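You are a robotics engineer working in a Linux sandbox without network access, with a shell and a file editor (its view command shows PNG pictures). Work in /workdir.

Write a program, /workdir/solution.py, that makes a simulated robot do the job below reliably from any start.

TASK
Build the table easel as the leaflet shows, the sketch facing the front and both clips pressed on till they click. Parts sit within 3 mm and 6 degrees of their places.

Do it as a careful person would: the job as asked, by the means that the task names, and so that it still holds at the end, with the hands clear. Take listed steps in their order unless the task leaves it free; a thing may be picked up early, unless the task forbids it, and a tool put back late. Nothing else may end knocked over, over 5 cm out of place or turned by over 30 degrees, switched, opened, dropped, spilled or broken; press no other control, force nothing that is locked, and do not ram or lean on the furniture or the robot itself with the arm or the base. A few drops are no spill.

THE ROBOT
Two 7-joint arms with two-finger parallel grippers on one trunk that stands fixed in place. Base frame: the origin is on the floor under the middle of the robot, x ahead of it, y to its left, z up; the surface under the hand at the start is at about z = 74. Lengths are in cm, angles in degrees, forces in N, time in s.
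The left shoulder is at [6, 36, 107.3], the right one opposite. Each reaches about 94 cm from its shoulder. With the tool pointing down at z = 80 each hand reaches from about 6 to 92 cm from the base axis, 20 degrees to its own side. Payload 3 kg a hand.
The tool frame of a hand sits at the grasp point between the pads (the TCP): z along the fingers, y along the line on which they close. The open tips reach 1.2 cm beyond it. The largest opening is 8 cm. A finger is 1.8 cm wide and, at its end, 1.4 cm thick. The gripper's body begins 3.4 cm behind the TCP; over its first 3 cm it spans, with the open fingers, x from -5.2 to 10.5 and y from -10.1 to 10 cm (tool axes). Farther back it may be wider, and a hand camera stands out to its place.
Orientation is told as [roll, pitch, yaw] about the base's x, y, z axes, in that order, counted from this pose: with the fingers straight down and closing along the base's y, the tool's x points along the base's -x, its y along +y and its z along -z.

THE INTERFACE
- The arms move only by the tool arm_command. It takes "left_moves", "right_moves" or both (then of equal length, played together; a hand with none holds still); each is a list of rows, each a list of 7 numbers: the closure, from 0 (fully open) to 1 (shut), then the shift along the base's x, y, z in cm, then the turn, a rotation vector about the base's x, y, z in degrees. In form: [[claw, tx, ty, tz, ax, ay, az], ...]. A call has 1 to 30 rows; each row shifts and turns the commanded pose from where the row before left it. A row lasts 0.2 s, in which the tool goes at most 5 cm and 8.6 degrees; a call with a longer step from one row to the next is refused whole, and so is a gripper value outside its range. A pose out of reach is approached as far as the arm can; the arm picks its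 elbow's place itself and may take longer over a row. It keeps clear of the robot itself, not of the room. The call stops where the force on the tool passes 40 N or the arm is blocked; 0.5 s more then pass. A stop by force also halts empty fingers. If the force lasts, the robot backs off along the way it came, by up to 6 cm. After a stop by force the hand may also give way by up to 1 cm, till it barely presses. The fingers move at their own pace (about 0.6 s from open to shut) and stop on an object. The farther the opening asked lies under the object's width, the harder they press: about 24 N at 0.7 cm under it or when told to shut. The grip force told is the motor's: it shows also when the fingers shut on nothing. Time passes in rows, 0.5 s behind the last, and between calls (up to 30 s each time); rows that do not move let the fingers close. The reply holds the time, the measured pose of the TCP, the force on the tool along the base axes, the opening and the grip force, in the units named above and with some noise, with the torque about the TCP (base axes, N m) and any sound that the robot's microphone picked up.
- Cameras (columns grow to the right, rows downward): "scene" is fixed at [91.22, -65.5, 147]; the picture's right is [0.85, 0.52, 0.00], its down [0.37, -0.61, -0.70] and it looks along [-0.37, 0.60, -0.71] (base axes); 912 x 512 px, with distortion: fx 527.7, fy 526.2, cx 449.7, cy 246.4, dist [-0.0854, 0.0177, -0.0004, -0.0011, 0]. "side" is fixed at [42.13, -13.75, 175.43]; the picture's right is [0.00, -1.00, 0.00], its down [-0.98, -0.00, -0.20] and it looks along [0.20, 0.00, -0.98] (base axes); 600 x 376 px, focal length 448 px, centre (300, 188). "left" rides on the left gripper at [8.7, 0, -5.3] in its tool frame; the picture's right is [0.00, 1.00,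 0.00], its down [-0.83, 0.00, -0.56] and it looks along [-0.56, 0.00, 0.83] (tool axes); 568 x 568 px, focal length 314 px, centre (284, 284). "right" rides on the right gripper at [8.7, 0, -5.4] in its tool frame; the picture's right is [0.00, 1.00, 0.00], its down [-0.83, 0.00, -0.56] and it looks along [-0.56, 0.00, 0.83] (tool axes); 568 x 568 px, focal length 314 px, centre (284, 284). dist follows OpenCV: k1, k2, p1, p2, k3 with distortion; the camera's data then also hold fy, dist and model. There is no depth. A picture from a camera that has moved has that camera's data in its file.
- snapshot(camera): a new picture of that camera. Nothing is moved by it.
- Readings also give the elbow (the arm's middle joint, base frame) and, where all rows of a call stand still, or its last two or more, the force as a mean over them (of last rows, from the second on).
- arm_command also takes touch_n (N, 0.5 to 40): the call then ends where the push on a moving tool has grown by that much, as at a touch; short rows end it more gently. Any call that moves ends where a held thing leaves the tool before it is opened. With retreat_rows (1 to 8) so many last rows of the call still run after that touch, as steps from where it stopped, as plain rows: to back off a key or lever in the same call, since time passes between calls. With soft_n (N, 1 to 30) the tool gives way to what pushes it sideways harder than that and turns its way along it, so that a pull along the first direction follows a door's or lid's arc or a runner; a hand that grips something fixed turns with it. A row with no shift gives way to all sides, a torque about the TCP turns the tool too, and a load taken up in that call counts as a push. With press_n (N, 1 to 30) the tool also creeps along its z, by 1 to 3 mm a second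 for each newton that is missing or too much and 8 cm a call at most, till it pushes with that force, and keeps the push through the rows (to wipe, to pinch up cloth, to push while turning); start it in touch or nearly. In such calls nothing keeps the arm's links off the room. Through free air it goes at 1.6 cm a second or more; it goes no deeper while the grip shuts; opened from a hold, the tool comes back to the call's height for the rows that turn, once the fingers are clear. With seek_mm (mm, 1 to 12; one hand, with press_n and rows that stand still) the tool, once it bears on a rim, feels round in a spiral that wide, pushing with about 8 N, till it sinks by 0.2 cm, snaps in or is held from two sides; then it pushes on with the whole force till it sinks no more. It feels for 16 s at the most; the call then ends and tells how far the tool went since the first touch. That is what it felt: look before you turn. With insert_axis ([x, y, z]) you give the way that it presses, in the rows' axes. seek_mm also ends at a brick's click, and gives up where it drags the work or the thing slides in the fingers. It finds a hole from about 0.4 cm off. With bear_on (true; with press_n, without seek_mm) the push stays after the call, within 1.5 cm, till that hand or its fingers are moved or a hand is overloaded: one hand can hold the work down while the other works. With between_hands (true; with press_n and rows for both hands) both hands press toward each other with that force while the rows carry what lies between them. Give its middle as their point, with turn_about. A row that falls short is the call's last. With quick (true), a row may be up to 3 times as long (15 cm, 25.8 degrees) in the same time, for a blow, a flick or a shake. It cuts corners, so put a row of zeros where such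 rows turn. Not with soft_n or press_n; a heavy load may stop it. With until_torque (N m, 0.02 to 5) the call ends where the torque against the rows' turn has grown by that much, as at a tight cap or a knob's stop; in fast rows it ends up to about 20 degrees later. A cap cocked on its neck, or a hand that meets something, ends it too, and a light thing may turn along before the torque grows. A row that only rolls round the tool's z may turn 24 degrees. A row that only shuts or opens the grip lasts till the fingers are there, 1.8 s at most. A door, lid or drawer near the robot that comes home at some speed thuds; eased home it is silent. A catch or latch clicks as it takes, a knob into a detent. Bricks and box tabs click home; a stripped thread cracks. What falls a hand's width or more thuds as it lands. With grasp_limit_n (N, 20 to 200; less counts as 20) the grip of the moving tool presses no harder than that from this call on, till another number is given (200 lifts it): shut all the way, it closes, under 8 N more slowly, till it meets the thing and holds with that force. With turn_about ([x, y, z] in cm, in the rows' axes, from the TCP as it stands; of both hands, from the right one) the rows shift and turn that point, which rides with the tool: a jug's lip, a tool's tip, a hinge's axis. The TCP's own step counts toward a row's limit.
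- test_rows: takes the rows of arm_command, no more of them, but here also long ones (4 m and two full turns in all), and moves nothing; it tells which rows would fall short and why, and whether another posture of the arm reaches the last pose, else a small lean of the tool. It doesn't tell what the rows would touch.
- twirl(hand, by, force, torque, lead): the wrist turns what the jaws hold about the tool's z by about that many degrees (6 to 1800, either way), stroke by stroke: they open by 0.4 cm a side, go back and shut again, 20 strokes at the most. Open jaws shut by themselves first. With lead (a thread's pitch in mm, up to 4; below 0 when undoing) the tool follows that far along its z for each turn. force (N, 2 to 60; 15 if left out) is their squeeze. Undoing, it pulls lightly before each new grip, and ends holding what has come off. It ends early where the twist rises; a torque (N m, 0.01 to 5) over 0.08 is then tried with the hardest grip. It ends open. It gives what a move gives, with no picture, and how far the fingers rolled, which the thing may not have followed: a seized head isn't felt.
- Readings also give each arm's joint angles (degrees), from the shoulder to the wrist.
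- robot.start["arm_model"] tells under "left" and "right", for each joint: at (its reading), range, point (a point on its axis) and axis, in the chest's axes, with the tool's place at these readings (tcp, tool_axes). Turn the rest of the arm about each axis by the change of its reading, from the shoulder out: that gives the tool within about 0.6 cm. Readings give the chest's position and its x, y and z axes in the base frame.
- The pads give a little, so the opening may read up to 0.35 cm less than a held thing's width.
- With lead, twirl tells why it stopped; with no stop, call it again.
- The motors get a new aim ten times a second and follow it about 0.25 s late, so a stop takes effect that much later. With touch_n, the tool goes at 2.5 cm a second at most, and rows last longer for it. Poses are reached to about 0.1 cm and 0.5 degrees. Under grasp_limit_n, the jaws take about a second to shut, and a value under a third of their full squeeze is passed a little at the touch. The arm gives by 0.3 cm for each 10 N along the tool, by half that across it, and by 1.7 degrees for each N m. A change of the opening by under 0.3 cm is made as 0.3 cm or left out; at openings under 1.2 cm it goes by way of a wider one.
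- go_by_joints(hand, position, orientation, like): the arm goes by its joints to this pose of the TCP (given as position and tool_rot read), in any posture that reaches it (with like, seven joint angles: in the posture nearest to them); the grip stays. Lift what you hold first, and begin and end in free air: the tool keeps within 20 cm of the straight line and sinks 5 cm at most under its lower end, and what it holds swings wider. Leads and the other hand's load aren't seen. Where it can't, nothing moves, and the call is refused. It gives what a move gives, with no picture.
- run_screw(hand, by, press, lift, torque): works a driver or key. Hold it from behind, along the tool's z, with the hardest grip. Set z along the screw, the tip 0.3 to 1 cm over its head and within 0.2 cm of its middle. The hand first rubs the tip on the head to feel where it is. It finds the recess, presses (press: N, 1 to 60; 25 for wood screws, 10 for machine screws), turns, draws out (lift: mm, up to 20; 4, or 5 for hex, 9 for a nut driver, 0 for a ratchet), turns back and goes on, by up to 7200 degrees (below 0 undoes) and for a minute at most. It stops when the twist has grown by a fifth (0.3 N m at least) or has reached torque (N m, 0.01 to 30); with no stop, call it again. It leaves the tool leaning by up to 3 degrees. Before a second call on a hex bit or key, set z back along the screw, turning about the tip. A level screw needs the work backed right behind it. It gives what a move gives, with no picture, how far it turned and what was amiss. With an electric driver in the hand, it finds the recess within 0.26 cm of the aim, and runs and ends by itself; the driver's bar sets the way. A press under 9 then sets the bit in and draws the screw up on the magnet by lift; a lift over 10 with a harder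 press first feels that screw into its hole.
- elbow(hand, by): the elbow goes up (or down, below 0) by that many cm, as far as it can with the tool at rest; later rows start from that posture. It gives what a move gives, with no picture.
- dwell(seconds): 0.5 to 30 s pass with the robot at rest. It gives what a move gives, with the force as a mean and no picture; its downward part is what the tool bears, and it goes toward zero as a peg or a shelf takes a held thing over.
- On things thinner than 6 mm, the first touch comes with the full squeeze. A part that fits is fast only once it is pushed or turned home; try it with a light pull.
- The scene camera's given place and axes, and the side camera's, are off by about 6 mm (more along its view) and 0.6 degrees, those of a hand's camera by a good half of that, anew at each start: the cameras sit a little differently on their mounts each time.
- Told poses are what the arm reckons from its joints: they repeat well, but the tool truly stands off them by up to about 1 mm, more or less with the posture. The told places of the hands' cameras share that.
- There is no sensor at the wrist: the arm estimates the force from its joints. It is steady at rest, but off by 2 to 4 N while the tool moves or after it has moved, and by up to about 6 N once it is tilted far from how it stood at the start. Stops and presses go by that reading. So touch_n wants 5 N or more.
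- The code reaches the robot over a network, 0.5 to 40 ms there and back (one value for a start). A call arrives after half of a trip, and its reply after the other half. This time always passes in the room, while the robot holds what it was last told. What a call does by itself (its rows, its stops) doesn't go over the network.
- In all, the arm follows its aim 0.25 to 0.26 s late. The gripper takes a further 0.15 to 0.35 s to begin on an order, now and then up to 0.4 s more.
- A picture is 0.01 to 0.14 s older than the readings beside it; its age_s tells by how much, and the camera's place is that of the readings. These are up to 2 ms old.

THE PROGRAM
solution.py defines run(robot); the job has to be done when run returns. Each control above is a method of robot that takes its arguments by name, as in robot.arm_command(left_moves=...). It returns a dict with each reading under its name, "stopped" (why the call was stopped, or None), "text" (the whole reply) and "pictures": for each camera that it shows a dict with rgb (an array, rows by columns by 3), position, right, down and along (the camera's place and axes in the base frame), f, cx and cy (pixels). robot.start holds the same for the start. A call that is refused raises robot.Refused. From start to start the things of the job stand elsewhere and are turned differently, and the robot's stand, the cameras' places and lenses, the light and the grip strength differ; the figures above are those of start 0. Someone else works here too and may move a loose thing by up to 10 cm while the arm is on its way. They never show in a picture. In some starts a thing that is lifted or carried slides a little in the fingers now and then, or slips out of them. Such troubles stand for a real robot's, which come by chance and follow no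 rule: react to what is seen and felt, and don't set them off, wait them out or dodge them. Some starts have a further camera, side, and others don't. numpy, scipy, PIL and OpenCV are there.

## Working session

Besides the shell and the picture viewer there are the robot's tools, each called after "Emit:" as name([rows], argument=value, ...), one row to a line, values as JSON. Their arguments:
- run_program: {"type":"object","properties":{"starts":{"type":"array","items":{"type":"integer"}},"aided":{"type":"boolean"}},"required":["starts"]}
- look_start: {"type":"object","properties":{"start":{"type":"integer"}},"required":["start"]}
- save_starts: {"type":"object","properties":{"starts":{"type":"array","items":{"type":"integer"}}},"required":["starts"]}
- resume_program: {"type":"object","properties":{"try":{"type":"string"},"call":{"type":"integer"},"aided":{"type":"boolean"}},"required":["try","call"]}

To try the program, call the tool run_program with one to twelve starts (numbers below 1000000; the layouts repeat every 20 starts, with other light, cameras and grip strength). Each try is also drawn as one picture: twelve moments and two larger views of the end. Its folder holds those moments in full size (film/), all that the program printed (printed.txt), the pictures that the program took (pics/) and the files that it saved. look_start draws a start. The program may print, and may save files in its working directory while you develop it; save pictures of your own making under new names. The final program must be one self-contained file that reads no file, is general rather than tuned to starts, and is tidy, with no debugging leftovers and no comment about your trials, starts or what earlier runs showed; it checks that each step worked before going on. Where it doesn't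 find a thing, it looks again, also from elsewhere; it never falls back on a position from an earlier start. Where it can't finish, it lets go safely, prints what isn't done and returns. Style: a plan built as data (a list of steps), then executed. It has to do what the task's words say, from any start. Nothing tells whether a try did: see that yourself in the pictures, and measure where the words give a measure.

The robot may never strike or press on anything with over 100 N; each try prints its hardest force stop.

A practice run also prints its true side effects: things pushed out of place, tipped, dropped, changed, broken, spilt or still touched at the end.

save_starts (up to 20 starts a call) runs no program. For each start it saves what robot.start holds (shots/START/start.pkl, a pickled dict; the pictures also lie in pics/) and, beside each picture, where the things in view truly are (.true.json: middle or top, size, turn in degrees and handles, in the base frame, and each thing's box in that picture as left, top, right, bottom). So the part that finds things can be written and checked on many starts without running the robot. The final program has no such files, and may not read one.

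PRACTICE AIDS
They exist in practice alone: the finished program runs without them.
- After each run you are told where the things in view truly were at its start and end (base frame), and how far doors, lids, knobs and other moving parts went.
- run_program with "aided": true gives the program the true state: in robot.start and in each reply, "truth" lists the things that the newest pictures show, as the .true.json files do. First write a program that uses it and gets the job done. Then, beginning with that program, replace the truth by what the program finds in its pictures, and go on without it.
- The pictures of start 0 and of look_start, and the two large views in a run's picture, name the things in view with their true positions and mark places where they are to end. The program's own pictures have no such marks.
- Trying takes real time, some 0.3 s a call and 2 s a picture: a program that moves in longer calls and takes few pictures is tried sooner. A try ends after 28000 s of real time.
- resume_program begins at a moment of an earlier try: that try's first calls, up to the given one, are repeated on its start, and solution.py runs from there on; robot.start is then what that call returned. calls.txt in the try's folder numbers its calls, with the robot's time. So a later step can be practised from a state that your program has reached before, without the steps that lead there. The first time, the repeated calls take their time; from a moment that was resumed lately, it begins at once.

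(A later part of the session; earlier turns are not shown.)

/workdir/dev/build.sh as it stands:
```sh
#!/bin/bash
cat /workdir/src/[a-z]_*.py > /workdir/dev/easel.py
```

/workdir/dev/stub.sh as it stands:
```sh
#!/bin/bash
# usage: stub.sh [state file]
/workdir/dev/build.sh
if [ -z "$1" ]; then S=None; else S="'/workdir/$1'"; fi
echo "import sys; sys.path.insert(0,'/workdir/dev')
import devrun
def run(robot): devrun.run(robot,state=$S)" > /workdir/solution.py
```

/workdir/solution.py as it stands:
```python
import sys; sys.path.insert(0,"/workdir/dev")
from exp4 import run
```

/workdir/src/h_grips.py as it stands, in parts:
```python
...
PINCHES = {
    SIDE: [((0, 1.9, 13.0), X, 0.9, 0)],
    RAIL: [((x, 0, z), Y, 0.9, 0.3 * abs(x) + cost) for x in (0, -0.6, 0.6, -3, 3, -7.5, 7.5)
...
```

```bash
cd /workdir && cat src/i_*.py src/j_*.py src/k_*.py
```

```text
# ---------------------------------------------------------------------------- the bench

KIT = {BASE: 1, RACK: 1, HOLDER: 1, SIDE: 2, BOARD: 1, CLIP: 2, LEDGE: 1, RAIL: 2, CUP: 1}
# Camera places for the left hand, with pitch and yaw; the right hand's are their mirror images.
LOOKOUTS = [((40, 26, 119), 24, 0), ((60, 24, 119), 24, 0), ((56, 32, 115), 12, -85), ((54, 14, 115), 15, 65)]
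MORE_LOOKOUTS = [((34, 18, 116), 34, -35), ((70, 17, 118), 8, 0), ((48, 42, 117), 22, -45)]
CONFIRMED = 0.5
ABOUT_TURN = pose(axes=turn(Z, 180))


class Bench:
    """The table, what is known of the things on it, and the two hands that look at them."""

    def __init__(self, robot):
        readings = dict(robot.start)
        self.hands = [Hand(robot, name, readings) for name in ("left", "right")]
        self.things, self.seated = [], {}
        self.backdrop, self.wall, self.bare = np.zeros((0, 3)), np.inf, np.zeros((0, 2))

    def all_of(self, kind):
        return [thing for thing in self.things if thing.kind is kind]

    @property
    def base(self):
        if not self.all_of(BASE):
            raise Trouble("the base is not to be seen")
        return self.all_of(BASE)[0]

    def other(self, hand):
        return self.hands[hand is self.hands[0]]

    def held(self, hand):
        return next((thing for thing in self.things if thing.hand is hand), None)

    # ---- moving about

    def room(self, *without):
        clouds = [apply(t.pose, t.kind.outline) for t in self.things if t not in without]
        return Room(np.vstack([self.backdrop, *clouds]), self.wall)

    def travel(self, hand, goal):
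        thing, other = self.held(hand), self.other(hand)
        room = self.room(thing).plus(arm_points(other.chain, other.posture, other.tool, other.gap))
        route = room.route(hand, goal, hand.gap, thing and (thing.kind.solid, thing.frame))
        if route is None:
            raise Trouble(f"there is no clear way for the {hand.name} hand")
        stopped = hand.move(*route, settle=1)["stopped"]
        if stopped or difference(hand.tool, goal) > (1.0,):
            raise Trouble(f"the {hand.name} hand did not arrive ({stopped or 'out of reach'})")

    def park(self, hand):
        goal = pose((38, 43 * hand.outward, 112), TOOL_DOWN)
        if difference(hand.tool, goal)[0] > 3:
            self.travel(hand, goal)

    # ---- looking

    def survey(self):
        """Looks the table over from above, adjusts the cameras and finds everything."""
        for hand in self.hands:
            hand.move(shifted(hand.tool, Z * (113 - hand.tool[2, 3])))
        views = self.look_round(LOOKOUTS)
        for hand in self.hands:
            hand.table_shade = table_shade([view for view in views if view.hand is hand])
        self.take_stock(views, self.hands)
        if self.missing():
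            views += self.look_round(MORE_LOOKOUTS)
            self.take_stock(views, self.hands)
        unknowns = {thing: at_rest(thing, 0.15, 1) for thing in self.things}
        unknowns.update({hand: mount_error(hand, 0.2, 0.2) for hand in self.hands})
        unknowns.update({view: Unknown(np.eye(4), 0.04, 0.05) for view in views})
        Fit(views, unknowns, self.things).refine(((6, 2.5), (4, 1.5), (4, 1.2))).commit()
        self.backdrop, self.wall, self.bare = Chart(views, self.things).backdrop()

    def look_round(self, lookouts):
        views = []
        for (x, y, z), pitch, yaw in lookouts:
            for hand in self.hands:
                hand.move(hand.tool_for_camera((x, y * hand.outward, z), pitch, yaw * hand.outward))
            views += [hand.look() for hand in self.hands]
        return views

    def missing(self):
        return [kind for kind, count in KIT.items() for _ in range(count - len(self.all_of(kind)))]

    def take_stock(self, views, hands=()):
        """Looks in these pictures for all that is missing."""
        for kind in self.missing():
            load = [(rider, seat) for rider, seat in STORED.get(kind, ()) if rider is not RAIL]
            adjusted = hands if kind is BASE else ()
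            for guesses in self.guesses(kind, views):
                quality, fit = recognise(kind, guesses, views, self.things, load, adjusted)
                if quality > CONFIRMED:
                    self.things.append(fit.commit().things[0])
                    note("found", kind.name, quality, fit.things[0].middle())
                    break

    def guesses(self, kind, views):
        """Lists of poses to try, the likeliest first: the part's usual places, then anywhere."""
        seats = [stand.pose @ seat for stand in self.things for stored, seat in STORED.get(stand.kind, ())
                 if stored is kind]
        seats += [seat @ ABOUT_TURN for seat in seats if len(kind.twins) == 1]
        seats += [self.base.pose @ step.seat for step in PLAN if step.kind is kind and self.all_of(BASE)]
        yield [seat for seat in seats if not crowded(Thing(kind, seat), self.all_of(kind), 0.3)]
        chart, ways = Chart(views, self.things), resting(kind)
        yield chart.guesses(kind, ways[:1], [TABLE], 8) + chart.guesses(kind, ways[1:] * (kind in PINCHES), [TABLE], 6)

    def relocate(self, thing, view):
        """Corrects a part's pose from a close picture; tells whether it is still there."""
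        unknowns = {thing: at_rest(thing, 0.5, 3)}
        fit = Fit([view], unknowns, self.things).search(pixels_for(1.5, thing, [view])).refine()
        quality = fit.quality(thing)
        note("relocate", thing.kind.name, quality, fit.support()[thing], fit.twists()[:3], np.degrees(fit.twists()[3:]))
        if quality > CONFIRMED:
            fit.commit()
        return quality > CONFIRMED

    def refit(self, thing, views, slight, large):
        """Adjusts a part's pose slightly, or by much if that explains the pictures clearly better.

        Gives the share of its edges that the pictures then confirm.
        """
        near = Fit(views, {thing: slight}, self.things).refine()
        wide = Fit(views, {thing: large}, self.things).search(36).refine()
        (before, count), (after, _) = near.support()[thing], wide.support()[thing]
        note("refit", thing.kind.name, before, after, count, wide.twists()[:3], np.degrees(wide.twists()[3:]))
        (wide if after > before + 0.05 + 2 / (count + 1) else near).commit()
        return max(before, after)

    def measure_easel(self, views, roughly=False):
        """Corrects the poses of the base and the parts on it; tells whether it is still there."""
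        base, riders = self.base, dict.fromkeys(self.seated.values(), self.base)
        if roughly:
            Fit(views, {base: at_rest(base, 0.5, 1.6)}, self.things, riders).search(20).commit()
        unknowns = {base: at_rest(base, 0.12, 0.4), **{part: at_rest(part, 0.02, 0.2) for part in riders}}
        fit = Fit(views, unknowns, self.things, riders).refine(((8, 3), (4, 1.5), (4, 1.2)))
        support = fit.support()
        note("measure", *((t.kind.name, support[t]) for t in support))
        fit.commit()
        shares, counts = np.transpose(list(support.values()))
        return shares @ counts > CONFIRMED * counts.sum()

    def seat(self, step):
        """Where a part has to go: its place in the plan, moved as the parts that bear it are."""
        seat = self.base.pose @ step.seat
        points, nominal, actual = apply(seat, step.kind.outline), [], []
        for place, bearer in [(self.base.pose, self.base)] + [(self.base.pose @ done.seat, part) for done, part in
                                                            ((s, self.seated[s.name]) for s in PLAN if s.name in self.seated)]:
            if bearer is not self.seated.get(step.name):
                twin = min(bearer.kind.twins, key=lambda twin: difference(bearer.pose @ twin, place)[1])
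                near = points[bearer.kind.solid.distance(apply(inverse(place), points)) < 0.3]
                nominal.append(near)
                actual.append(apply(bearer.pose @ twin @ inverse(place), near))
        nominal, actual = np.vstack(nominal), np.vstack(actual)
        spin = Rotation.align_vectors(actual - actual.mean(0), nominal - nominal.mean(0))[0].as_matrix()
        return pose(actual.mean(0), spin) @ pose(-nominal.mean(0)) @ seat

    def spots(self, thing):
        """Poses on the bare table at which a part could be set down."""
        room, bare = self.room(thing), cKDTree(self.bare)
        tall = cKDTree(room.points[room.points[:, 2] > TABLE + 3, :2])
        middles = sorted(self.bare[::23], key=lambda at: 0.15 * np.linalg.norm(at - (55, 0)) - min(tall.query(at)[0], 18))
        chosen, spots = [], []
        for middle in middles:
            if len(spots) < 200 and all(np.linalg.norm(middle - other) > 6 for other in chosen):
                frames = [pose((*middle, TABLE), turn(Z, yaw)) @ resting(thing.kind)[0]
                          for yaw in range(0, 360 // len(thing.kind.twins), 22)]
                rim = block(*zip(thing.kind.solid.low - 1.5, thing.kind.solid.high + 1.5))
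                frames = [frame for frame in frames
                          if bare.query(apply(frame, np.vstack([rim, thing.kind.skin[::9]]))[:, :2])[0].max() < CELL
                          and room.clearance(thing.kind.solid, shifted(frame, Z)) > 0.99]
                chosen += [middle] * bool(frames)
                spots += frames
        return spots


# ---------------------------------------------------------------------------- handling the parts

# Offsets tried in turn when a part bears on a rim, along the pads and across them. Each row starts from above.
NUDGES = [
    [(0, 0), (0.07, 0), (-0.07, 0)],
    [(0, -0.06), (0.14, -0.03), (-0.14, -0.03)],
    [(0, 0.06), (-0.07, 0.05), (0.07, 0.05)],
    [(0, 0), (0.2, 0), (-0.2, 0)],
    [(0, 0.11), (0, -0.11), (0.27, 0), (-0.27, 0)],
]


class Builder(Bench):
    """Carries out the steps of the plan."""

    def do(self, step):
        for _ in range(4):
            hand, grip, source, target = self.choose(step)
            thing = min(self.all_of(step.kind), key=lambda part: apart(step.kind, part.pose, source.frame))
            note("way", step.name, hand.name, grip.tool[:3, 3], grip.width, lean(source.tool(grip)), lean(target.tool(grip)))
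            self.park(self.other(hand))
            self.take(hand, thing, grip, source)
            if target.depth == step.depth:
                return self.put_in(hand, thing, grip, target, step)
            self.set_down(hand, thing, grip, target)

    def choose(self, step):
        """The hand and grip for the next move of a step, and the sites from which and to which it goes."""
        ways, plans = [], []
        for thing in self.all_of(step.kind):
            if thing not in self.seated.values():
                room, out = self.room(thing), self.base.pose[:3, :3] @ step.out
                source = Site(step.kind, thing.pose, room, taking=True)
                seats = [Site(step.kind, self.seat(step) @ twin, room, out, step.depth) for twin in step.kind.twins]
                ways += direct(self.hands, [source], seats)
                plans.append((thing, source, seats))
        if not ways:
            for thing, source, seats in plans:
                ways += by_way_of(self.hands, source, seats, self.spots(thing))
        if not ways:
            raise Trouble("no grip leads from where the part is to its seat")
        return min(ways, key=lambda way: way[0])[1]

    def take(self, hand, thing, grip, site):
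        _, empty, loaded = site.ways(grip)
        planned = site.tool(grip)
        hand.closure = 1 - site.gap(grip) / WIDEST
        self.travel(hand, empty[-1])
        if not self.relocate(thing, hand.look()) or apart(thing.kind, thing.pose, site.frame) > 1.0:
            raise Trouble("the part has been moved")
        goal = thing.pose @ grip.closing
        hand.move(goal @ inverse(planned) @ empty[-1], goal @ pose((0, 0, -3.5)), pace=3)
        reply = hand.move(goal, pace=0.5, touch_n=8, settle=1)
        if reply["stopped"] or not self.relocate(thing, hand.look()):
            raise Trouble("the fingers did not get round the part")
        hand.move(thing.pose @ grip.closing, settle=1)
        hand.open_to(0)
        note("gripped", hand.gap, hand.readings[hand.name + "_grip_force"], hand.force)
        if abs(hand.gap - grip.width) > 0.45:
            raise Trouble("the fingers did not close on the part")
        thing.frame, thing.hand = inverse(grip.tool), hand
        shift = hand.tool[:3, 3] - planned[:3, 3]
        hand.move(shifted(hand.tool, loaded[0][:3, 3] - planned[:3, 3]), pace=0.6)
        hand.move(*(shifted(tool, shift) for tool in loaded[1:]), pace=3)

    def check_hold(self, hand, grip):
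        if abs(hand.gap - grip.width) > 0.45:
            raise Trouble("the part slipped out")

    def put_in(self, hand, thing, grip, site, step):
        twin = min(step.kind.twins, key=lambda twin: difference(self.seat(step) @ twin, site.frame)[1])
        for nudges in NUDGES:
            grip, site = self.line_up(hand, thing, grip, site, step, twin)
            if self.feed(hand, thing, grip, step, twin, nudges):
                break
        else:
            raise Trouble("the part does not go in")
        if step.kind is SIDE:
            self.push_aside(hand)
        self.let_go(hand, thing, grip, site)
        view, thing.frame = hand.look(), self.seat(step) @ twin
        self.measure_easel([view])
        self.refit(thing, [view], at_rest(thing, 0.08, 0.5), loose(thing, 0.3, 2))
        note("released", self.miss(thing, step))
        if apart(step.kind, thing.pose, self.seat(step)) > 0.6:
            raise Trouble("the part is not in its seat")
        self.seated[step.name] = thing

    def miss(self, thing, step):
        twin = min(step.kind.twins, key=lambda twin: difference(self.seat(step) @ twin, thing.pose)[1])
        return to_twist(inverse(self.seat(step)) @ thing.pose @ inverse(twin)) * (1, 1, 1, 57.3, 57.3, 57.3)

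    def line_up(self, hand, thing, grip, site, step, twin):
        """Brings a part over its seat and measures both; gives the grip as it is now and the site."""
        hover = site.ways(grip)[2][-1]
        self.travel(hand, shifted(hover, 4 * Z + 2 * hover[:3, 1]))
        views = [hand.look()]
        hand.move(hover, pace=2.5, settle=1)
        views.append(hand.look())
        self.check_hold(hand, grip)
        self.refit(thing, views, in_fingers(0.02, 0.2), in_fingers(0.5, 5))
        if not self.measure_easel(views[1:], roughly=True):
            raise Trouble("the easel has been moved")
        site = Site(step.kind, self.seat(step) @ twin, self.room(thing), site.out, step.depth)
        actual = grip._replace(tool=inverse(thing.frame))
        grip = actual if site.cost(hand, actual) < np.inf else grip
        if site.cost(hand, grip) == np.inf:
            raise Trouble("there is no room for the hand at the seat")
        loaded = site.ways(grip)[2]
        hand.move(*reversed(loaded), pace=1.5, settle=1)
        return grip, site

    def feed(self, hand, thing, grip, step, twin, nudges):
        """Lowers a part into its seat, lifting and shifting it a little whenever it bears on a rim."""
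        out = self.base.pose[:3, :3] @ step.out

        def tool_at(height):
            axes = (seat @ twin @ grip.tool)[:3, :3]
            aside = nudge @ np.array([np.cross(axes[:, 1], out), axes[:, 1]])
            return pose(seat[:3, 3] + height * out + aside - axes @ thing.frame[:3, 3], axes)

        def height():
            return (thing.pose[:3, 3] - seat[:3, 3]) @ out

        for nudge in np.array(nudges):
            self.check_hold(hand, grip)
            self.measure_easel([hand.look()])
            seat = self.seat(step)
            hand.move(tool_at(height()), pace=0.5, touch_n=15)
            note("miss", self.miss(thing, step), hand.force)
            reply = hand.move(tool_at(-0.25), pace=0.12, touch_n=7, settle=1)
            note("down", bool(reply["stopped"]), self.miss(thing, step), hand.force, sounds(reply))
            if step.kind is CLIP and height() < 1.2:
                reply = hand.move(tool_at(-0.9), pace=0.1, touch_n=30, settle=1)
                note("pressed", reply["stopped"], self.miss(thing, step), hand.force, sounds(reply))
            self.refit(thing, [hand.look()], in_fingers(0.005, 0.1), in_fingers(0.01, 4))
            note("now", self.miss(thing, step))
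            if height() < 0.25:
                return True
            hand.move(shifted(hand.aim, 0.25 * out), pace=0.5, touch_n=15, settle=1)
        hand.move(shifted(hand.aim, (step.depth + 1.2 - height()) * out), pace=0.5, touch_n=15)
        return False

    def push_aside(self, hand):
        """Sets a side against the right wall of its slot, so that the two stand just as far apart as the notches."""
        start, right = hand.aim, self.base.pose[:3, 0]
        hand.move(shifted(start, 0.25 * Z), shifted(start, 0.25 * Z + 0.2 * right), pace=0.15, settle=1)
        note("aside", hand.force)
        hand.move(shifted(start, 0.12 * right), pace=0.15, touch_n=7, settle=1)

    def let_go(self, hand, thing, grip, site):
        thing.pass_to(None)
        hand.open_to(site.gap(grip))
        back = inverse(site.tool(grip)) @ site.ways(grip)[1][-1]
        hand.move(hand.tool @ pose((0, 0, -2.5)), pace=0.8)
        hand.move(hand.tool @ pose((0, 0, 2.5)) @ back, pace=3, settle=1)

    def set_down(self, hand, thing, grip, site):
        _, empty, loaded = site.ways(grip)
        self.travel(hand, loaded[-1])
        self.check_hold(hand, grip)
        self.refit(thing, [hand.look()], in_fingers(0.02, 0.2), in_fingers(0.5, 5))
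        goal = site.frame @ inverse(thing.frame)
        hand.move(shifted(goal, 0.9 * Z), pace=2)
        hand.move(shifted(goal, -0.2 * Z), pace=0.15, touch_n=6, settle=1)
        self.let_go(hand, thing, grip, site)
        thing.frame = site.frame
        if not self.relocate(thing, hand.look()):
            raise Trouble("the part did not stay where it was set down")


# ---------------------------------------------------------------------------- the plan

# A part's seat in the base's frame, the way in which it comes out of it, and how deep it sits in it.
Step = namedtuple("Step", "name kind seat out depth")

LEAN = turn(X, -18.6)
BOARD_SEAT = pose((-2.5, -2.66, 5.4), LEAN) @ pose((0, -0.3, 0))
PLAN = [
    Step("left side", SIDE, pose((-8.5, 0, 0.8)), Z, 1.2),
    Step("right side", SIDE, pose((3.5, 0, 0.8)), Z, 1.2),
    Step("low rail", RAIL, pose((-2.5, 4.8, 2.6)), Z, 2.8),
    Step("top rail", RAIL, pose((-2.5, 2.2, 13.0)), Z, 2.8),
    Step("ledge", LEDGE, pose((-2.5, -3.95, 3.8)), Z, 1.3),
    Step("board", BOARD, BOARD_SEAT, Z, 0.9),
    Step("left clip", CLIP, BOARD_SEAT @ pose((-5.5, 0, 13.6)), LEAN @ Z, 1.9),
    Step("right clip", CLIP, BOARD_SEAT @ pose((5.5, 0, 13.6)), LEAN @ Z, 1.9),
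    Step("cup", CUP, pose((9.2, 3.0, 0.8)), Z, 1.2),
]


def sounds(reply):
    return [l for l in reply["text"].split("\n") if not l.startswith(("left", "right", "chest", "t:", "stopped in row"))]


def note(*a):
    pass


def run(robot):
    builder = Builder(robot)
    builder.survey()
    for step in PLAN:
        if step.name not in builder.seated:
            builder.do(step)
    for hand in builder.hands:
        builder.park(hand)
```

```bash
cd /workdir && cat dev/spy.py dev/tools.py dev/exp4.py tmp/calls.py tmp/pics.py tmp/t3.py; ls tmp; cat runs/011_start17/log.txt | cut -c1-220 | tail -60
```

```text
"""Development only: wraps the robot, logs calls and keeps pictures."""
import pickle, numpy as np, time, cv2
class Spy:
    def __init__(s,robot,quiet=False):
        s._r=robot; s.start=robot.start; s.Refused=robot.Refused; s.log=[]; s.n=0; s.last=dict(robot.start); s.tag=''; s.quiet=quiet; s.calls=[]
    def __getattr__(s,name):
        f=getattr(s._r,name)
        def g(**k):
            s.n+=1
            o=f(**k)
            if name=='snapshot':
                p=dict(o['pictures'][k['camera']]); p['rgb']=cv2.imencode('.png',np.asarray(p['rgb']))[1]
                a=k['camera']; p.update(arm=a,tag=f'{s.n} {s.tag}',truth=o.get('truth'),gap=s.last.get(a+'_finger_gap'),call=s.n); s.log.append(p)
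            else:
                s.last.update(o)
            s.calls.append((s.n,name,k,{a:b for a,b in o.items() if a!='pictures'}))
            return o
        return g
    def save(s):
        pickle.dump(dict(start={k:v for k,v in s.start.items() if k!='pictures'},start_pics={h:{k:v for k,v in s.start['pictures'][h].items() if k!='rgb'} for h in s.start['pictures']},pics=s.log,calls=s.calls),open('spy.pkl','wb'))
import sys,pickle; sys.path.insert(0,'/workdir/dev')
from easel import *
import easel
class FakeHand:
    def __init__(s,n):
        s.name=n; s.told_mount=pose((8.66,0,-5.37 if n=='left' else -5.41),np.c_[Y,unit(np.array([-.8268,0,-.5625])),unit(np.array([-.5625,0,.8268]))]); s.mount=s.told_mount.copy()
KINDS={'easel base':BASE,'easel side':SIDE,'cross rail':RAIL,'pencil ledge':LEDGE,'drawing board':BOARD,'stump cup':CUP,'board clip':CLIP,'slotted rack':RACK,'board holder':HOLDER}
def truth_things(tr):
    out=[]
    for t in tr:
        if t['name'] in KINDS:
            k=KINDS[t['name']]; R=turn(Z,t['yaw'])@turn(X,t['tilt'])
            out.append(Thing(k,pose(np.array(t['centre'])-R@k.solid.middle,R)))
    return out
def overlay(view,things,scale=1,gain=1.3,crop=None,fit=None):
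    im=np.clip(255*(view.rgb/255.)**(1/gain),0,255).astype(np.uint8)[:,:,::-1]
    im=cv2.resize(im,None,fx=scale,fy=scale,interpolation=cv2.INTER_CUBIC)
    f=fit or Fit([view],{t:loose(t,1,1) for t in things},things) if things else None
    for t in things:
        pts,px,n,e=f.samples(view,t,3.5)
        for p in px:
            q=((p+.5)*scale-.5).round().astype(int); im[q[1],q[0]]=(255,255,0)
            if scale>=2: im[q[1]:q[1]+2,q[0]:q[0]+2]=(255,255,0)
    if crop is not None: im=im[int(crop[1]*scale):int(crop[3]*scale),int(crop[0]*scale):int(crop[2]*scale)]
    return cv2.rotate(im,cv2.ROTATE_180)
def grid(ims,cols,out='/workdir/tmp/a.png'):
    h=max(i.shape[0] for i in ims); w=max(i.shape[1] for i in ims)
    ims=[np.pad(i,((0,h-i.shape[0]),(0,w-i.shape[1]),(0,0))) for i in ims]
    while len(ims)%cols: ims.append(np.zeros_like(ims[0]))
    cv2.imwrite(out,np.vstack([np.hstack(ims[i:i+cols]) for i in range(0,len(ims),cols)]))
def tw(T): t=to_twist(T); return np.r_[t[:3],np.degrees(t[3:])].round(3)
def yaw_of(T): return round(float(np.degrees(np.arctan2(T[1,0],T[0,0]))),2)
np.set_printoptions(suppress=True,linewidth=200)
def load_spy(path):
    d=pickle.load(open(path+'/spy.pkl','rb')); H={n:FakeHand(n) for n in('left','right')}
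    for n in H:
        if len(d['start_pics'])>1: H[n].told_mount=inverse(reading_pose(d['start'],n))@camera_pose(d['start_pics'][n]); H[n].mount=H[n].told_mount.copy()
    V=[]
    for p in d['pics']:
        p=dict(p); p['rgb']=cv2.imdecode(p['rgb'],1); v=View(p,H[p['arm']],p['gap']); v.tag=p['tag']; v.truth=p['truth']; V.append(v)
    return d,H,V
def all_truth(s):
    import json,glob
    out={}
    for f in sorted(glob.glob(f'/workdir/shots/{s}/pics/*.true.json')):
        j=json.load(open(f)); j=j['things'] if isinstance(j,dict) and 'things' in j else j
        for t in j: out[(t['name'],tuple(t['centre']))]=t
    return list(out.values())
import sys; sys.path.insert(0,'/workdir/dev')
import devrun, easel
from easel import *
def take(self,hand,thing,grip,site):
    note=easel.note
    _, empty, loaded = site.ways(grip)
    hand.closure = 1 - site.gap(grip) / WIDEST
    self.travel(hand, empty[-1]); self.relocate(thing, hand.look())
    hand.move(thing.pose@grip.closing,pace=1,settle=1); self.relocate(thing, hand.look())
    rng=np.random.default_rng(1)
    pts=[(1.8+rng.uniform(-.15,.15),13.07+rng.uniform(-.06,.06)) for i in range(75)]
    for i,(y,z) in enumerate(pts):
        goal=thing.pose@pose((rng.uniform(-.08,.08),y,z),grip.closing[:3,:3])
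        hand.move(goal,pace=1,settle=1)
        at=(inverse(thing.pose)@hand.tool)[:3,3]
        mode=i%3
        if mode==0: hand.closure=1.0; hand.stay(grasp_limit_n=200)
        if mode==1: hand.closure=1.0; hand.stay(grasp_limit_n=23)
        if mode==2: hand.closure=1-1.25/8; hand.stay(grasp_limit_n=200); hand.closure=1.0; hand.stay()
        g=hand.gap; gf=hand.readings['left_grip_force']
        hand.open_to(2.5); v=hand.look()
        u=Unknown(thing.pose,(.03,.03,.03),(.1,3,.2)); f=Fit([v],{thing:u},self.things).search(40).refine()
        tilt=np.degrees(u.twist[4]); stuck=abs(tilt)>1.5
        note('G',mode,g,gf,tilt,'STUCK' if stuck else '')
        if stuck: hand.open_to(7); hand.open_to(2.5); self.relocate(thing,hand.look())
    raise Trouble('end')
easel.Builder.take=take
def run(robot): devrun.run(robot,state='/workdir/runs/014_start17/state_46.pkl')
import sys,pickle
d=pickle.load(open(sys.argv[1]+'/spy.pkl','rb'))
a,b=int(sys.argv[2]),int(sys.argv[3])
for n,name,k,o in d['calls']:
    if a<=n<=b and name!='snapshot':
        kk={x:(len(y) if isinstance(y,list) else y) for x,y in k.items()}
        print(n,name,kk)
        if len(sys.argv)>4: print(o['text']); print([x for x in o])
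        else:
            h='left' if 'left_moves' in k else 'right'
            print('   ',o['t'],o[h+'_position'],o[h+'_tool_rot'],'F',o[h+'_wrist_force'],'T',o[h+'_torque'],'gap',o[h+'_finger_gap'],o[h+'_grip_force'],o['stopped'])
import sys; sys.path.insert(0,'/workdir/dev')
from tools import *
d,H,V=load_spy(sys.argv[1]); want=[int(a) for a in sys.argv[2].split(',')]
sc=float(sys.argv[3]) if len(sys.argv)>3 else 0.7
crop=[int(a) for a in sys.argv[4].split(',')] if len(sys.argv)>4 else None
ims=[]
for p,v in zip(d['pics'],V):
    if p['call'] in want:
        im=overlay(v,[],sc,crop=crop).copy(); cv2.putText(im,str(p['call']),(4,16),0,.6,(0,255,255),2); ims.append(im)
grid(ims,min(len(ims),max(1,int(1300/ims[0].shape[1]))))
import sys; sys.path.insert(0,'/workdir/dev')
from tools import *
import devrun
def state(run,n):
    _,b=devrun.load_state(f'{run}/state_{n}.pkl')
    d=pickle.load(open(run+'/spy.pkl','rb')); H={h.name:h for h in b.hands}; V={}
    for p in d['pics']:
        p=dict(p); p['rgb']=cv2.imdecode(p['rgb'],1); V[p['call']]=(p,H[p['arm']])
    def view(c):
        for n_,name,k,o in d['calls']:
            if n_<c and name!='snapshot': b.hands[0].readings.update(o)
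        return View(V[c][0],V[c][1],V[c][0]['gap'])
    return b,view
if __name__=='__main__':
    b,view=state('runs/011_start17',92)
    rail=[t for t in b.all_of(RAIL) if t not in b.seated.values()][0]
    ims=[]
    for c in (103,107,119,123):
        v=view(c); h=v.hand
        g=[g for g in grips(RAIL) if np.allclose(g.tool[:3,3],(0,0,2.6)) and g.tool[2,2]<-.999][0]
        rail.frame=inverse(g.tool); rail.hand=h
        if c<110: ims.append(overlay(v,b.things,1.15))
        u={rail:in_fingers(.4,4)}
        f=Fit([v],u,b.things).search(24).refine(); print(c,f.twists().round(3),f.support()[rail],np.sqrt(np.diag(np.linalg.inv(f.normal))).round(3))
    grid(ims,2)
a.png
b.png
ba.pkl
back.pkl
cal.pkl
cal.py
cal2.pkl
calls.py
col.pkl
col.py
m.py
mont.py
o1.txt
o2.txt
ortho.py
overview.py
pics.py
side0.png
side1.png
t1.py
t2.py
t3.py
t4.py
103 143s measure (base (0.86 261)) (rail (0.84 118)) (side (0.9 133)) (side (0.94 68)) (rail (0.98 118))
103 143s in hand [-0.02 -0.04 -0.02 0.29 -0.44 -0.07]
105 144s measure (base (0.9 245)) (rail (0.86 119)) (side (0.94 144)) (side (0.96 84)) (rail (0.97 118))
107 145s measure (base (0.87 255)) (rail (0.71 119)) (side (0.95 116)) (side (0.97 90)) (rail (1 111))
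107 145s miss [0.01 0.03 0.03 -0.21 -0.3 0.06] [-0.4 -0.3 -0.1]
109 150s down True [0.02 0.02 1.5 -0.11 -0.1 0.16] [-0.4 0.1 1.4] ()
111 151s measure (base (0.97 237)) (rail (0.83 119)) (side (0.91 128)) (side (0.97 89)) (rail (0.99 107))
111 151s miss [0 -0.01 0.01 0.51 0.28 -0.05] [-1.4 0.7 -0.4]
113 153s down True [0.03 0 1.51 0.11 0.08 -0.05] [0.3 1.3 -0.2] ()
115 154s measure (base (0.96 225)) (rail (0.78 119)) (side (0.85 95)) (side (0.96 70)) (rail (0.98 109))
115 154s miss [-0.03 0.01 0.05 0.25 0.1 -0.12] [0.2 1.3 -1.8]
117 157s down True [0.03 0 1.6 -0.25 0 -0.12] [0.2 0.9 -0.4] ()
119 158s measure (base (0.98 220)) (rail (0.77 121)) (side (0.72 81)) (side (0.79 66)) (rail (0.93 15))
119 158s miss [-0.06 0.03 0.15 0.2 0.15 0.02] [1.3 0.3 -1.6]
121 162s down True [0.02 -0.02 0.38 0.2 0.05 0.02] [0.4 1.9 0.8] ()
123 163s measure (base (0.84 161)) (rail (0.73 102)) (side (0.51 51)) (side (0.29 38)) (rail (0 0))
123 163s miss [-0.16 0.03 0.95 -0.08 -0.38 0.8] [0.5 1.3 -0.9]
125 166s down True [0.1 0.09 1.16 0.11 -0.28 0.3] [-0.4 2.1 0] ()
127 167s measure (base (0.8 5)) (rail (0.86 93)) (side (0.67 6)) (side (0 0)) (rail (0 0))
127 167s miss [-0.07 0.31 2.91 -0.1 0.94 -0.3] [0.8 1.7 -0.3]
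129 170s down True [0.35 0.49 4.01 0.8 0.13 -0.1] [-0.6 2.3 3.7] (stops so far: 1, the hardest at 48 N)
131 171s measure (base (0.17 6)) (rail (0.73 99)) (side (0.5 4)) (side (0 0)) (rail (0 0))
131 171s miss [0.01 0.36 1.64 0.25 0.23 0.08] [3.6 1 3.6]
133 173s down True [0.14 0.51 5.03 0.75 -0.47 0.19] [0.8 0.9 -1.5] (stops so far: 1, the hardest at 48 N)
135 174s measure (base (0.31 16)) (rail (0.39 93)) (side (0.6 5)) (side (0 0)) (rail (0 0))
135 174s miss [0.07 0.31 0.16 -0.11 -0.11 0.01] [3.4 1 3.4]
137 176s down True [0.06 0.47 4.8 0.59 -0.11 0.32] [1.5 0.9 0.6] (stops so far: 1, the hardest at 48 N)
139 177s measure (base (0.07 15)) (rail (0.38 94)) (side (0.5 6)) (side (0 0)) (rail (0 0))
139 177s miss [0.01 0.34 0.37 0.27 -0.26 -0.05] [7.1 0.7 7.9]
141 179s down True [0.05 0.51 4.79 0.57 -0.06 0.36] [1.8 0.8 1.7] (stops so far: 1, the hardest at 48 N)
143 180s measure (base (0.43 7)) (rail (0.37 99)) (side (0.43 7)) (side (0 0)) (rail (0 0))
143 180s miss [0 0.27 0.42 0.37 -0.24 -0.04] [7.8 0.2 9.7]
145 183s down True [0.04 0.44 4.58 0.38 -0.14 0.26] [2 1.3 0] (stops so far: 1, the hardest at 48 N)
147 184s measure (base (0.2 5)) (rail (0.26 96)) (side (0.29 7)) (side (0 0)) (rail (0 0))
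147 184s miss [0.03 0.3 0.3 0.35 -0.07 0.09] [6.4 1.9 5.7]
149 186s down True [0.03 0.53 4.47 0.65 -0.07 0.29] [2 1.4 1.5] (stops so far: 1, the hardest at 48 N)
151 187s measure (base (0.09 11)) (rail (0.26 97)) (side (0.6 5)) (side (0 0)) (rail (0 0))
151 187s miss [0.04 0.33 0.4 0.35 -0.15 -0.14] [7.7 1.5 9.4]
153 189s down True [0 0.47 4.47 0.66 -0.25 0.07] [1.7 1.4 2.6] (stops so far: 1, the hardest at 48 N)
154 189s measure (base (0.11 9)) (rail (0.56 85)) (side (0 0)) (side (0 0)) (rail (0 0))
154 189s seated [-0.05 0.42 5.33 0.72 -6.1 -1.17]
158 192s measure (base (0.12 8)) (rail (0.55 132)) (side (0.56 16)) (side (0.31 16)) (rail (0 0))
158 192s released [0 -0.16 5.32 1.1 -6.21 -0.16]
158 192s Traceback (most recent call last):
  File "/workdir/dev/devrun.py", line 38, in run
    try: (f or easel.run)(robot)
         ~~~~~~~~~~~~~~~~^^^^^^^
  File "/workdir/dev/easel.py", line 1492, in run
    builder.do(step)
    ~~~~~~~~~~^^^^^^
  File "/workdir/dev/devrun.py", line 29, in logged
    return do(self,step,*a)
  File "/workdir/dev/easel.py", line 1348, in do
    return self.put_in(hand, thing, grip, target, step)
           ~~~~~~~~~~~^^^^^^^^^^^^^^^^^^^^^^^^^^^^^^^^^
  File "/workdir/dev/easel.py", line 1435, in put_in
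    raise Trouble("the part is not in its seat")
easel.Trouble: the part is not in its seat

158 192s real 315.84
```

View /workdir/start0/pics/000_scene.png

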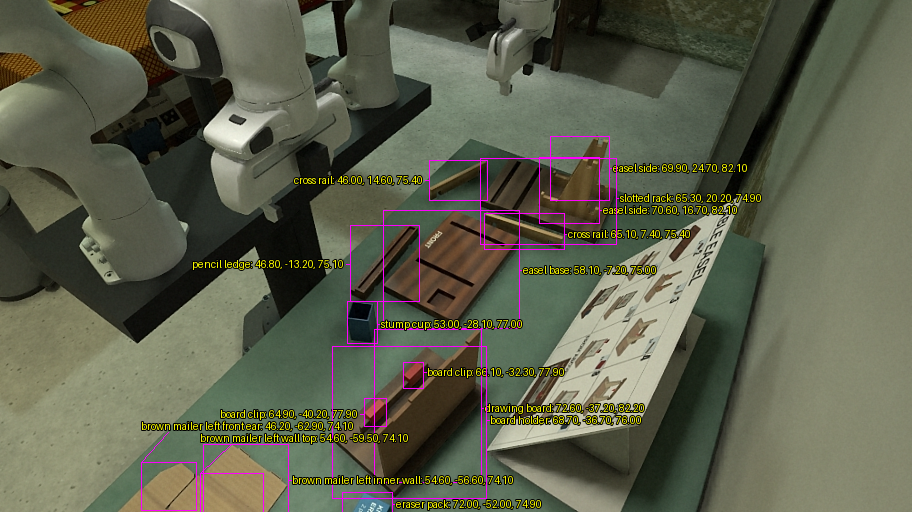

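```bash
cd /workdir && sed -i 's/SIDE: \[((0, 1.9, 13.0), X, 0.9, 0)\]/SIDE: [((0, 0.7, 12.3), X, 0.9, 0)]/' src/h_grips.py && grep -n "SIDE: " src/h_grips.py && dev/stub.sh && cat solution.py
```

```text
10:    SIDE: [((0, 0.7, 12.3), X, 0.9, 0)],
import sys; sys.path.insert(0,'/workdir/dev')
import devrun
def run(robot): devrun.run(robot,state=None)
```

Emit:
run_program(starts=[17,1,2], aided=true)

```text
start 17: the program ran to its end; ended at 117 s after 80 calls; force stops 0; side effects: none; picture: runs/019_start17/film.png
truly, at the start (base frame, cm): easel base middle [63.1, 0.3, 75.0], turned -87.0 degrees; easel side middle [68.9, 29.2, 82.1], turned -89.0 degrees; easel side middle [69.1, 21.2, 82.1], turned -89.0 degrees; cross rail middle [45.7, 22.6, 75.4], turned -99.0 degrees; cross rail middle [54.0, 24.8, 76.2], turned -89.0 degrees; pencil ledge middle [41.5, -1.2, 75.1], turned 96.0 degrees; drawing board middle [66.2, -26.7, 82.2], turned -86.0 degrees; stump cup middle [48.6, -0.9, 77.0], turned -173.0 degrees; board clip middle [58.7, -23.2, 77.9], turned -86.0 degrees; board clip middle [59.3, -31.2, 77.9], turned -86.0 degrees; slotted rack middle [64.0, 25.0, 74.9], turned -89.0 degrees; board holder middle [62.2, -26.9, 76.0], turned -86.0 degrees; easel leaflet middle [89.9, 13.3, 87.3], turned -89.0 degrees; eraser pack middle [72.0, -47.0, 74.9], turned -83.0 degrees
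truly, at the end (base frame, cm): easel base middle [63.1, 0.3, 75.0], turned -87.0 degrees; easel side middle [63.3, -3.2, 82.3], turned -87.0 degrees; easel side middle [62.6, 8.7, 82.3], turned -87.0 degrees; cross rail middle [45.7, 22.5, 75.4], turned -100.0 degrees; cross rail middle [54.0, 24.8, 76.2], turned -89.0 degrees; pencil ledge middle [41.5, -1.2, 75.1], turned 96.0 degrees; drawing board middle [66.2, -26.7, 82.2], turned -86.0 degrees; stump cup middle [48.6, -0.9, 77.0], turned -173.0 degrees; board clip middle [58.7, -23.2, 77.9], turned -86.0 degrees; board clip middle [59.3, -31.2, 77.9], turned -86.0 degrees; slotted rack middle [64.0, 25.0, 74.9], turned -89.0 degrees; brown mailer left front ear middle [46.1, -57.9, 74.1], turned to -0.0 degrees (shut 90.0, open 0.0); brown mailer left inner wall middle [54.6, -51.6, 74.1], turned to 0.0 degrees (shut 90.0, open 0.0); brown mailer left wall top middle [54.6, -54.5, 74.1], turned to 0.0 degrees (shut 90.0, open 0.0); brown mailer left outer wall middle [54.6, -57.5, 74.1], turned to -0.0 degrees (shut 90.0, open 0.0); easel leaflet middle [89.9, 13.3, 87.3], turned -89.0 degrees
truly, parts that move: brown mailer left inner wall turns from 90 (shut) to 0 (open) degrees: 0 at the start, 0 to 0 on the way, 0 at the end; brown mailer left wall top turns from 90 (shut) to 0 (open) degrees: 0 at the start, 0 to 0 on the way, 0 at the end; brown mailer left outer wall turns from 90 (shut) to 0 (open) degrees: -0 at the start, -0 to -0 on the way, -0 at the end; brown mailer left front ear turns from 90 (shut) to 0 (open) degrees: -0 at the start, -0 to -0 on the way, -0 at the end
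^^^^^^^^^
  File "/workdir/dev/easel.py", line 1217, in travel
    raise Trouble(f"the {hand.name} hand did not arrive ({stopped or 'out of reach'})")
easel.Trouble: the left hand did not arrive (stopped in row 1 (left hand): the held thing left the tool; the commanded pose is now the measured one)

start 1: the program ran to its end; ended at 254 s after 192 calls; force stops 0; side effects: ez ledge is still touched; picture: runs/019_start1/film.png
truly, at the start (base frame, cm): easel base middle [56.3, 0.6, 75.0], turned -90.0 degrees; easel side middle [57.5, 28.5, 82.1], turned -90.0 degrees; easel side middle [57.5, 20.5, 82.1], turned -90.0 degrees; cross rail middle [37.1, 21.6, 75.4], turned 85.0 degrees; cross rail middle [69.5, 25.5, 75.4], turned -86.0 degrees; pencil ledge middle [39.9, -0.1, 75.1], turned 124.0 degrees; drawing board middle [67.6, -26.3, 82.2], turned -83.0 degrees; stump cup middle [48.7, -21.3, 77.0], turned -60.0 degrees; board clip middle [60.0, -23.2, 77.9], turned -83.0 degrees; board clip middle [60.9, -31.1, 77.9], turned -83.0 degrees; slotted rack middle [52.5, 24.5, 74.9], turned -90.0 degrees; board holder middle [63.6, -26.8, 76.0], turned -83.0 degrees; easel leaflet middle [83.1, 1.1, 87.3], turned -93.0 degrees; eraser pack middle [62.0, -47.0, 74.9], turned -83.0 degrees; brown mailer left inner wall middle [44.6, -51.6, 74.1], turned to 0.0 degrees (shut 90.0, open 0.0)
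truly, at the end (base frame, cm): easel base middle [56.8, 0.7, 75.0], turned -89.0 degrees; easel side middle [56.9, -2.8, 82.3], turned -89.0 degrees; easel side middle [56.8, 9.2, 82.3], turned -89.0 degrees; cross rail middle [59.0, 3.2, 88.4], turned 91.0 degrees; cross rail middle [61.6, 3.3, 78.0], turned -89.0 degrees; pencil ledge middle [52.7, 0.2, 87.3], turned -90.0 degrees; drawing board middle [67.6, -26.3, 82.2], turned -83.0 degrees; stump cup middle [48.7, -21.3, 77.0], turned -60.0 degrees; board clip middle [60.0, -23.2, 77.9], turned -83.0 degrees; board clip middle [60.9, -31.1, 77.9], turned -83.0 degrees; board holder middle [63.6, -26.8, 76.0], turned -83.0 degrees; easel leaflet middle [83.1, 1.1, 87.3], turned -93.0 degrees; slotted rack middle [52.5, 24.5, 74.9], turned -90.0 degrees
truly, parts that move: brown mailer left inner wall turns from 90 (shut) to 0 (open) degrees: 0 at the start, 0 to 0 on the way, 0 at the end; brown mailer left wall top turns from 90 (shut) to 0 (open) degrees: 0 at the start, 0 to 0 on the way, 0 at the end; brown mailer left front ear turns from 90 (shut) to 0 (open) degrees: -0 at the start, -0 to -0 on the way, -0 at the end; brown mailer left outer wall turns from 90 (shut) to 0 (open) degrees: -0 at the start, -0 to -0 on the way, -0 at the end; brown mailer left back ear turns from 90 (shut) to 0 (open) degrees: 0 at the start, 0 to 0 on the way, 0 at the end
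, site = self.line_up(hand, thing, grip, site, step, twin)
                 ~~~~~~~~~~~~^^^^^^^^^^^^^^^^^^^^^^^^^^^^^^^^^^^^^
  File "/workdir/dev/easel.py", line 1452, in line_up
    raise Trouble("there is no room for the hand at the seat")
easel.Trouble: there is no room for the hand at the seat

start 2: the program ran to its end; ended at 157 s after 105 calls; force stops 0; side effects: none; picture: runs/019_start2/film.png
truly, at the start (base frame, cm): easel base middle [67.9, 4.7, 75.0], turned -92.0 degrees; easel side middle [60.1, 34.2, 82.1], turned -94.0 degrees; easel side middle [59.6, 26.2, 82.1], turned -94.0 degrees; cross rail middle [43.4, 9.0, 75.4], turned -47.0 degrees; cross rail middle [54.1, 2.9, 75.4], turned -94.0 degrees; pencil ledge middle [45.7, -24.9, 75.1], turned -33.0 degrees; drawing board middle [67.4, -23.0, 82.2], turned -89.0 degrees; stump cup middle [86.6, -20.9, 77.0], turned -7.0 degrees; board clip middle [60.2, -19.1, 77.9], turned -89.0 degrees; board clip middle [60.3, -27.1, 77.9], turned -89.0 degrees; slotted rack middle [54.9, 30.5, 74.9], turned -94.0 degrees; board holder middle [63.4, -23.0, 76.0], turned -89.0 degrees; easel leaflet middle [90.6, 13.5, 87.3], turned -94.0 degrees; eraser pack middle [67.0, -42.0, 74.9], turned -83.0 degrees; brown mailer left inner wall middle [49.6, -46.6, 74.1], turned to 0.0 degrees (shut 90.0, open 0.0); brown mailer left wall top middle [49.6, -49.5, 74.1], turned to 0.0 degrees (shut 90.0, open 0.0)
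truly, at the end (base frame, cm): easel base middle [67.9, 4.7, 75.0], turned -92.0 degrees; easel side middle [67.8, 1.2, 82.3], turned -92.0 degrees; easel side middle [68.2, 13.2, 82.3], turned -92.0 degrees; cross rail middle [72.8, 7.1, 78.0], turned -92.0 degrees; cross rail middle [53.3, 2.9, 74.4], turned -94.0 degrees; pencil ledge middle [45.7, -24.9, 75.1], turned -33.0 degrees; drawing board middle [67.4, -23.0, 82.2], turned -89.0 degrees; stump cup middle [86.6, -20.9, 77.0], turned -7.0 degrees; board clip middle [60.2, -19.1, 77.9], turned -89.0 degrees; board clip middle [60.3, -27.1, 77.9], turned -89.0 degrees; easel leaflet middle [90.6, 13.5, 87.3], turned -94.0 degrees; slotted rack middle [54.9, 30.5, 74.9], turned -94.0 degrees; board holder middle [63.4, -23.0, 76.0], turned -89.0 degrees; brown mailer left front ear middle [41.1, -52.9, 74.1], turned to -0.0 degrees (shut 90.0, open 0.0); brown mailer left inner wall middle [49.6, -46.6, 74.1], turned to 0.0 degrees (shut 90.0, open 0.0); brown mailer left wall top middle [49.6, -49.5, 74.1], turned to 0.0 degrees (shut 90.0, open 0.0)
truly, parts that move: brown mailer left inner wall turns from 90 (shut) to 0 (open) degrees: 0 at the start, 0 to 0 on the way, 0 at the end; brown mailer left wall top turns from 90 (shut) to 0 (open) degrees: 0 at the start, 0 to 0 on the way, 0 at the end; brown mailer left front ear turns from 90 (shut) to 0 (open) degrees: -0 at the start, -0 to -0 on the way, -0 at the end; brown mailer left outer wall turns from 90 (shut) to 0 (open) degrees: -0 at the start, -0 to -0 on the way, -0 at the end
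~~~~~~~~~^^^^^^^^^^^^^^^^^^^^^^^^^^^^^^^^^^^^^
  File "/workdir/dev/easel.py", line 1444, in line_up
    self.check_hold(hand, grip)
    ~~~~~~~~~~~~~~~^^^^^^^^^^^^
  File "/workdir/dev/easel.py", line 1412, in check_hold
    raise Trouble("the part slipped out")
easel.Trouble: the part slipped out
```

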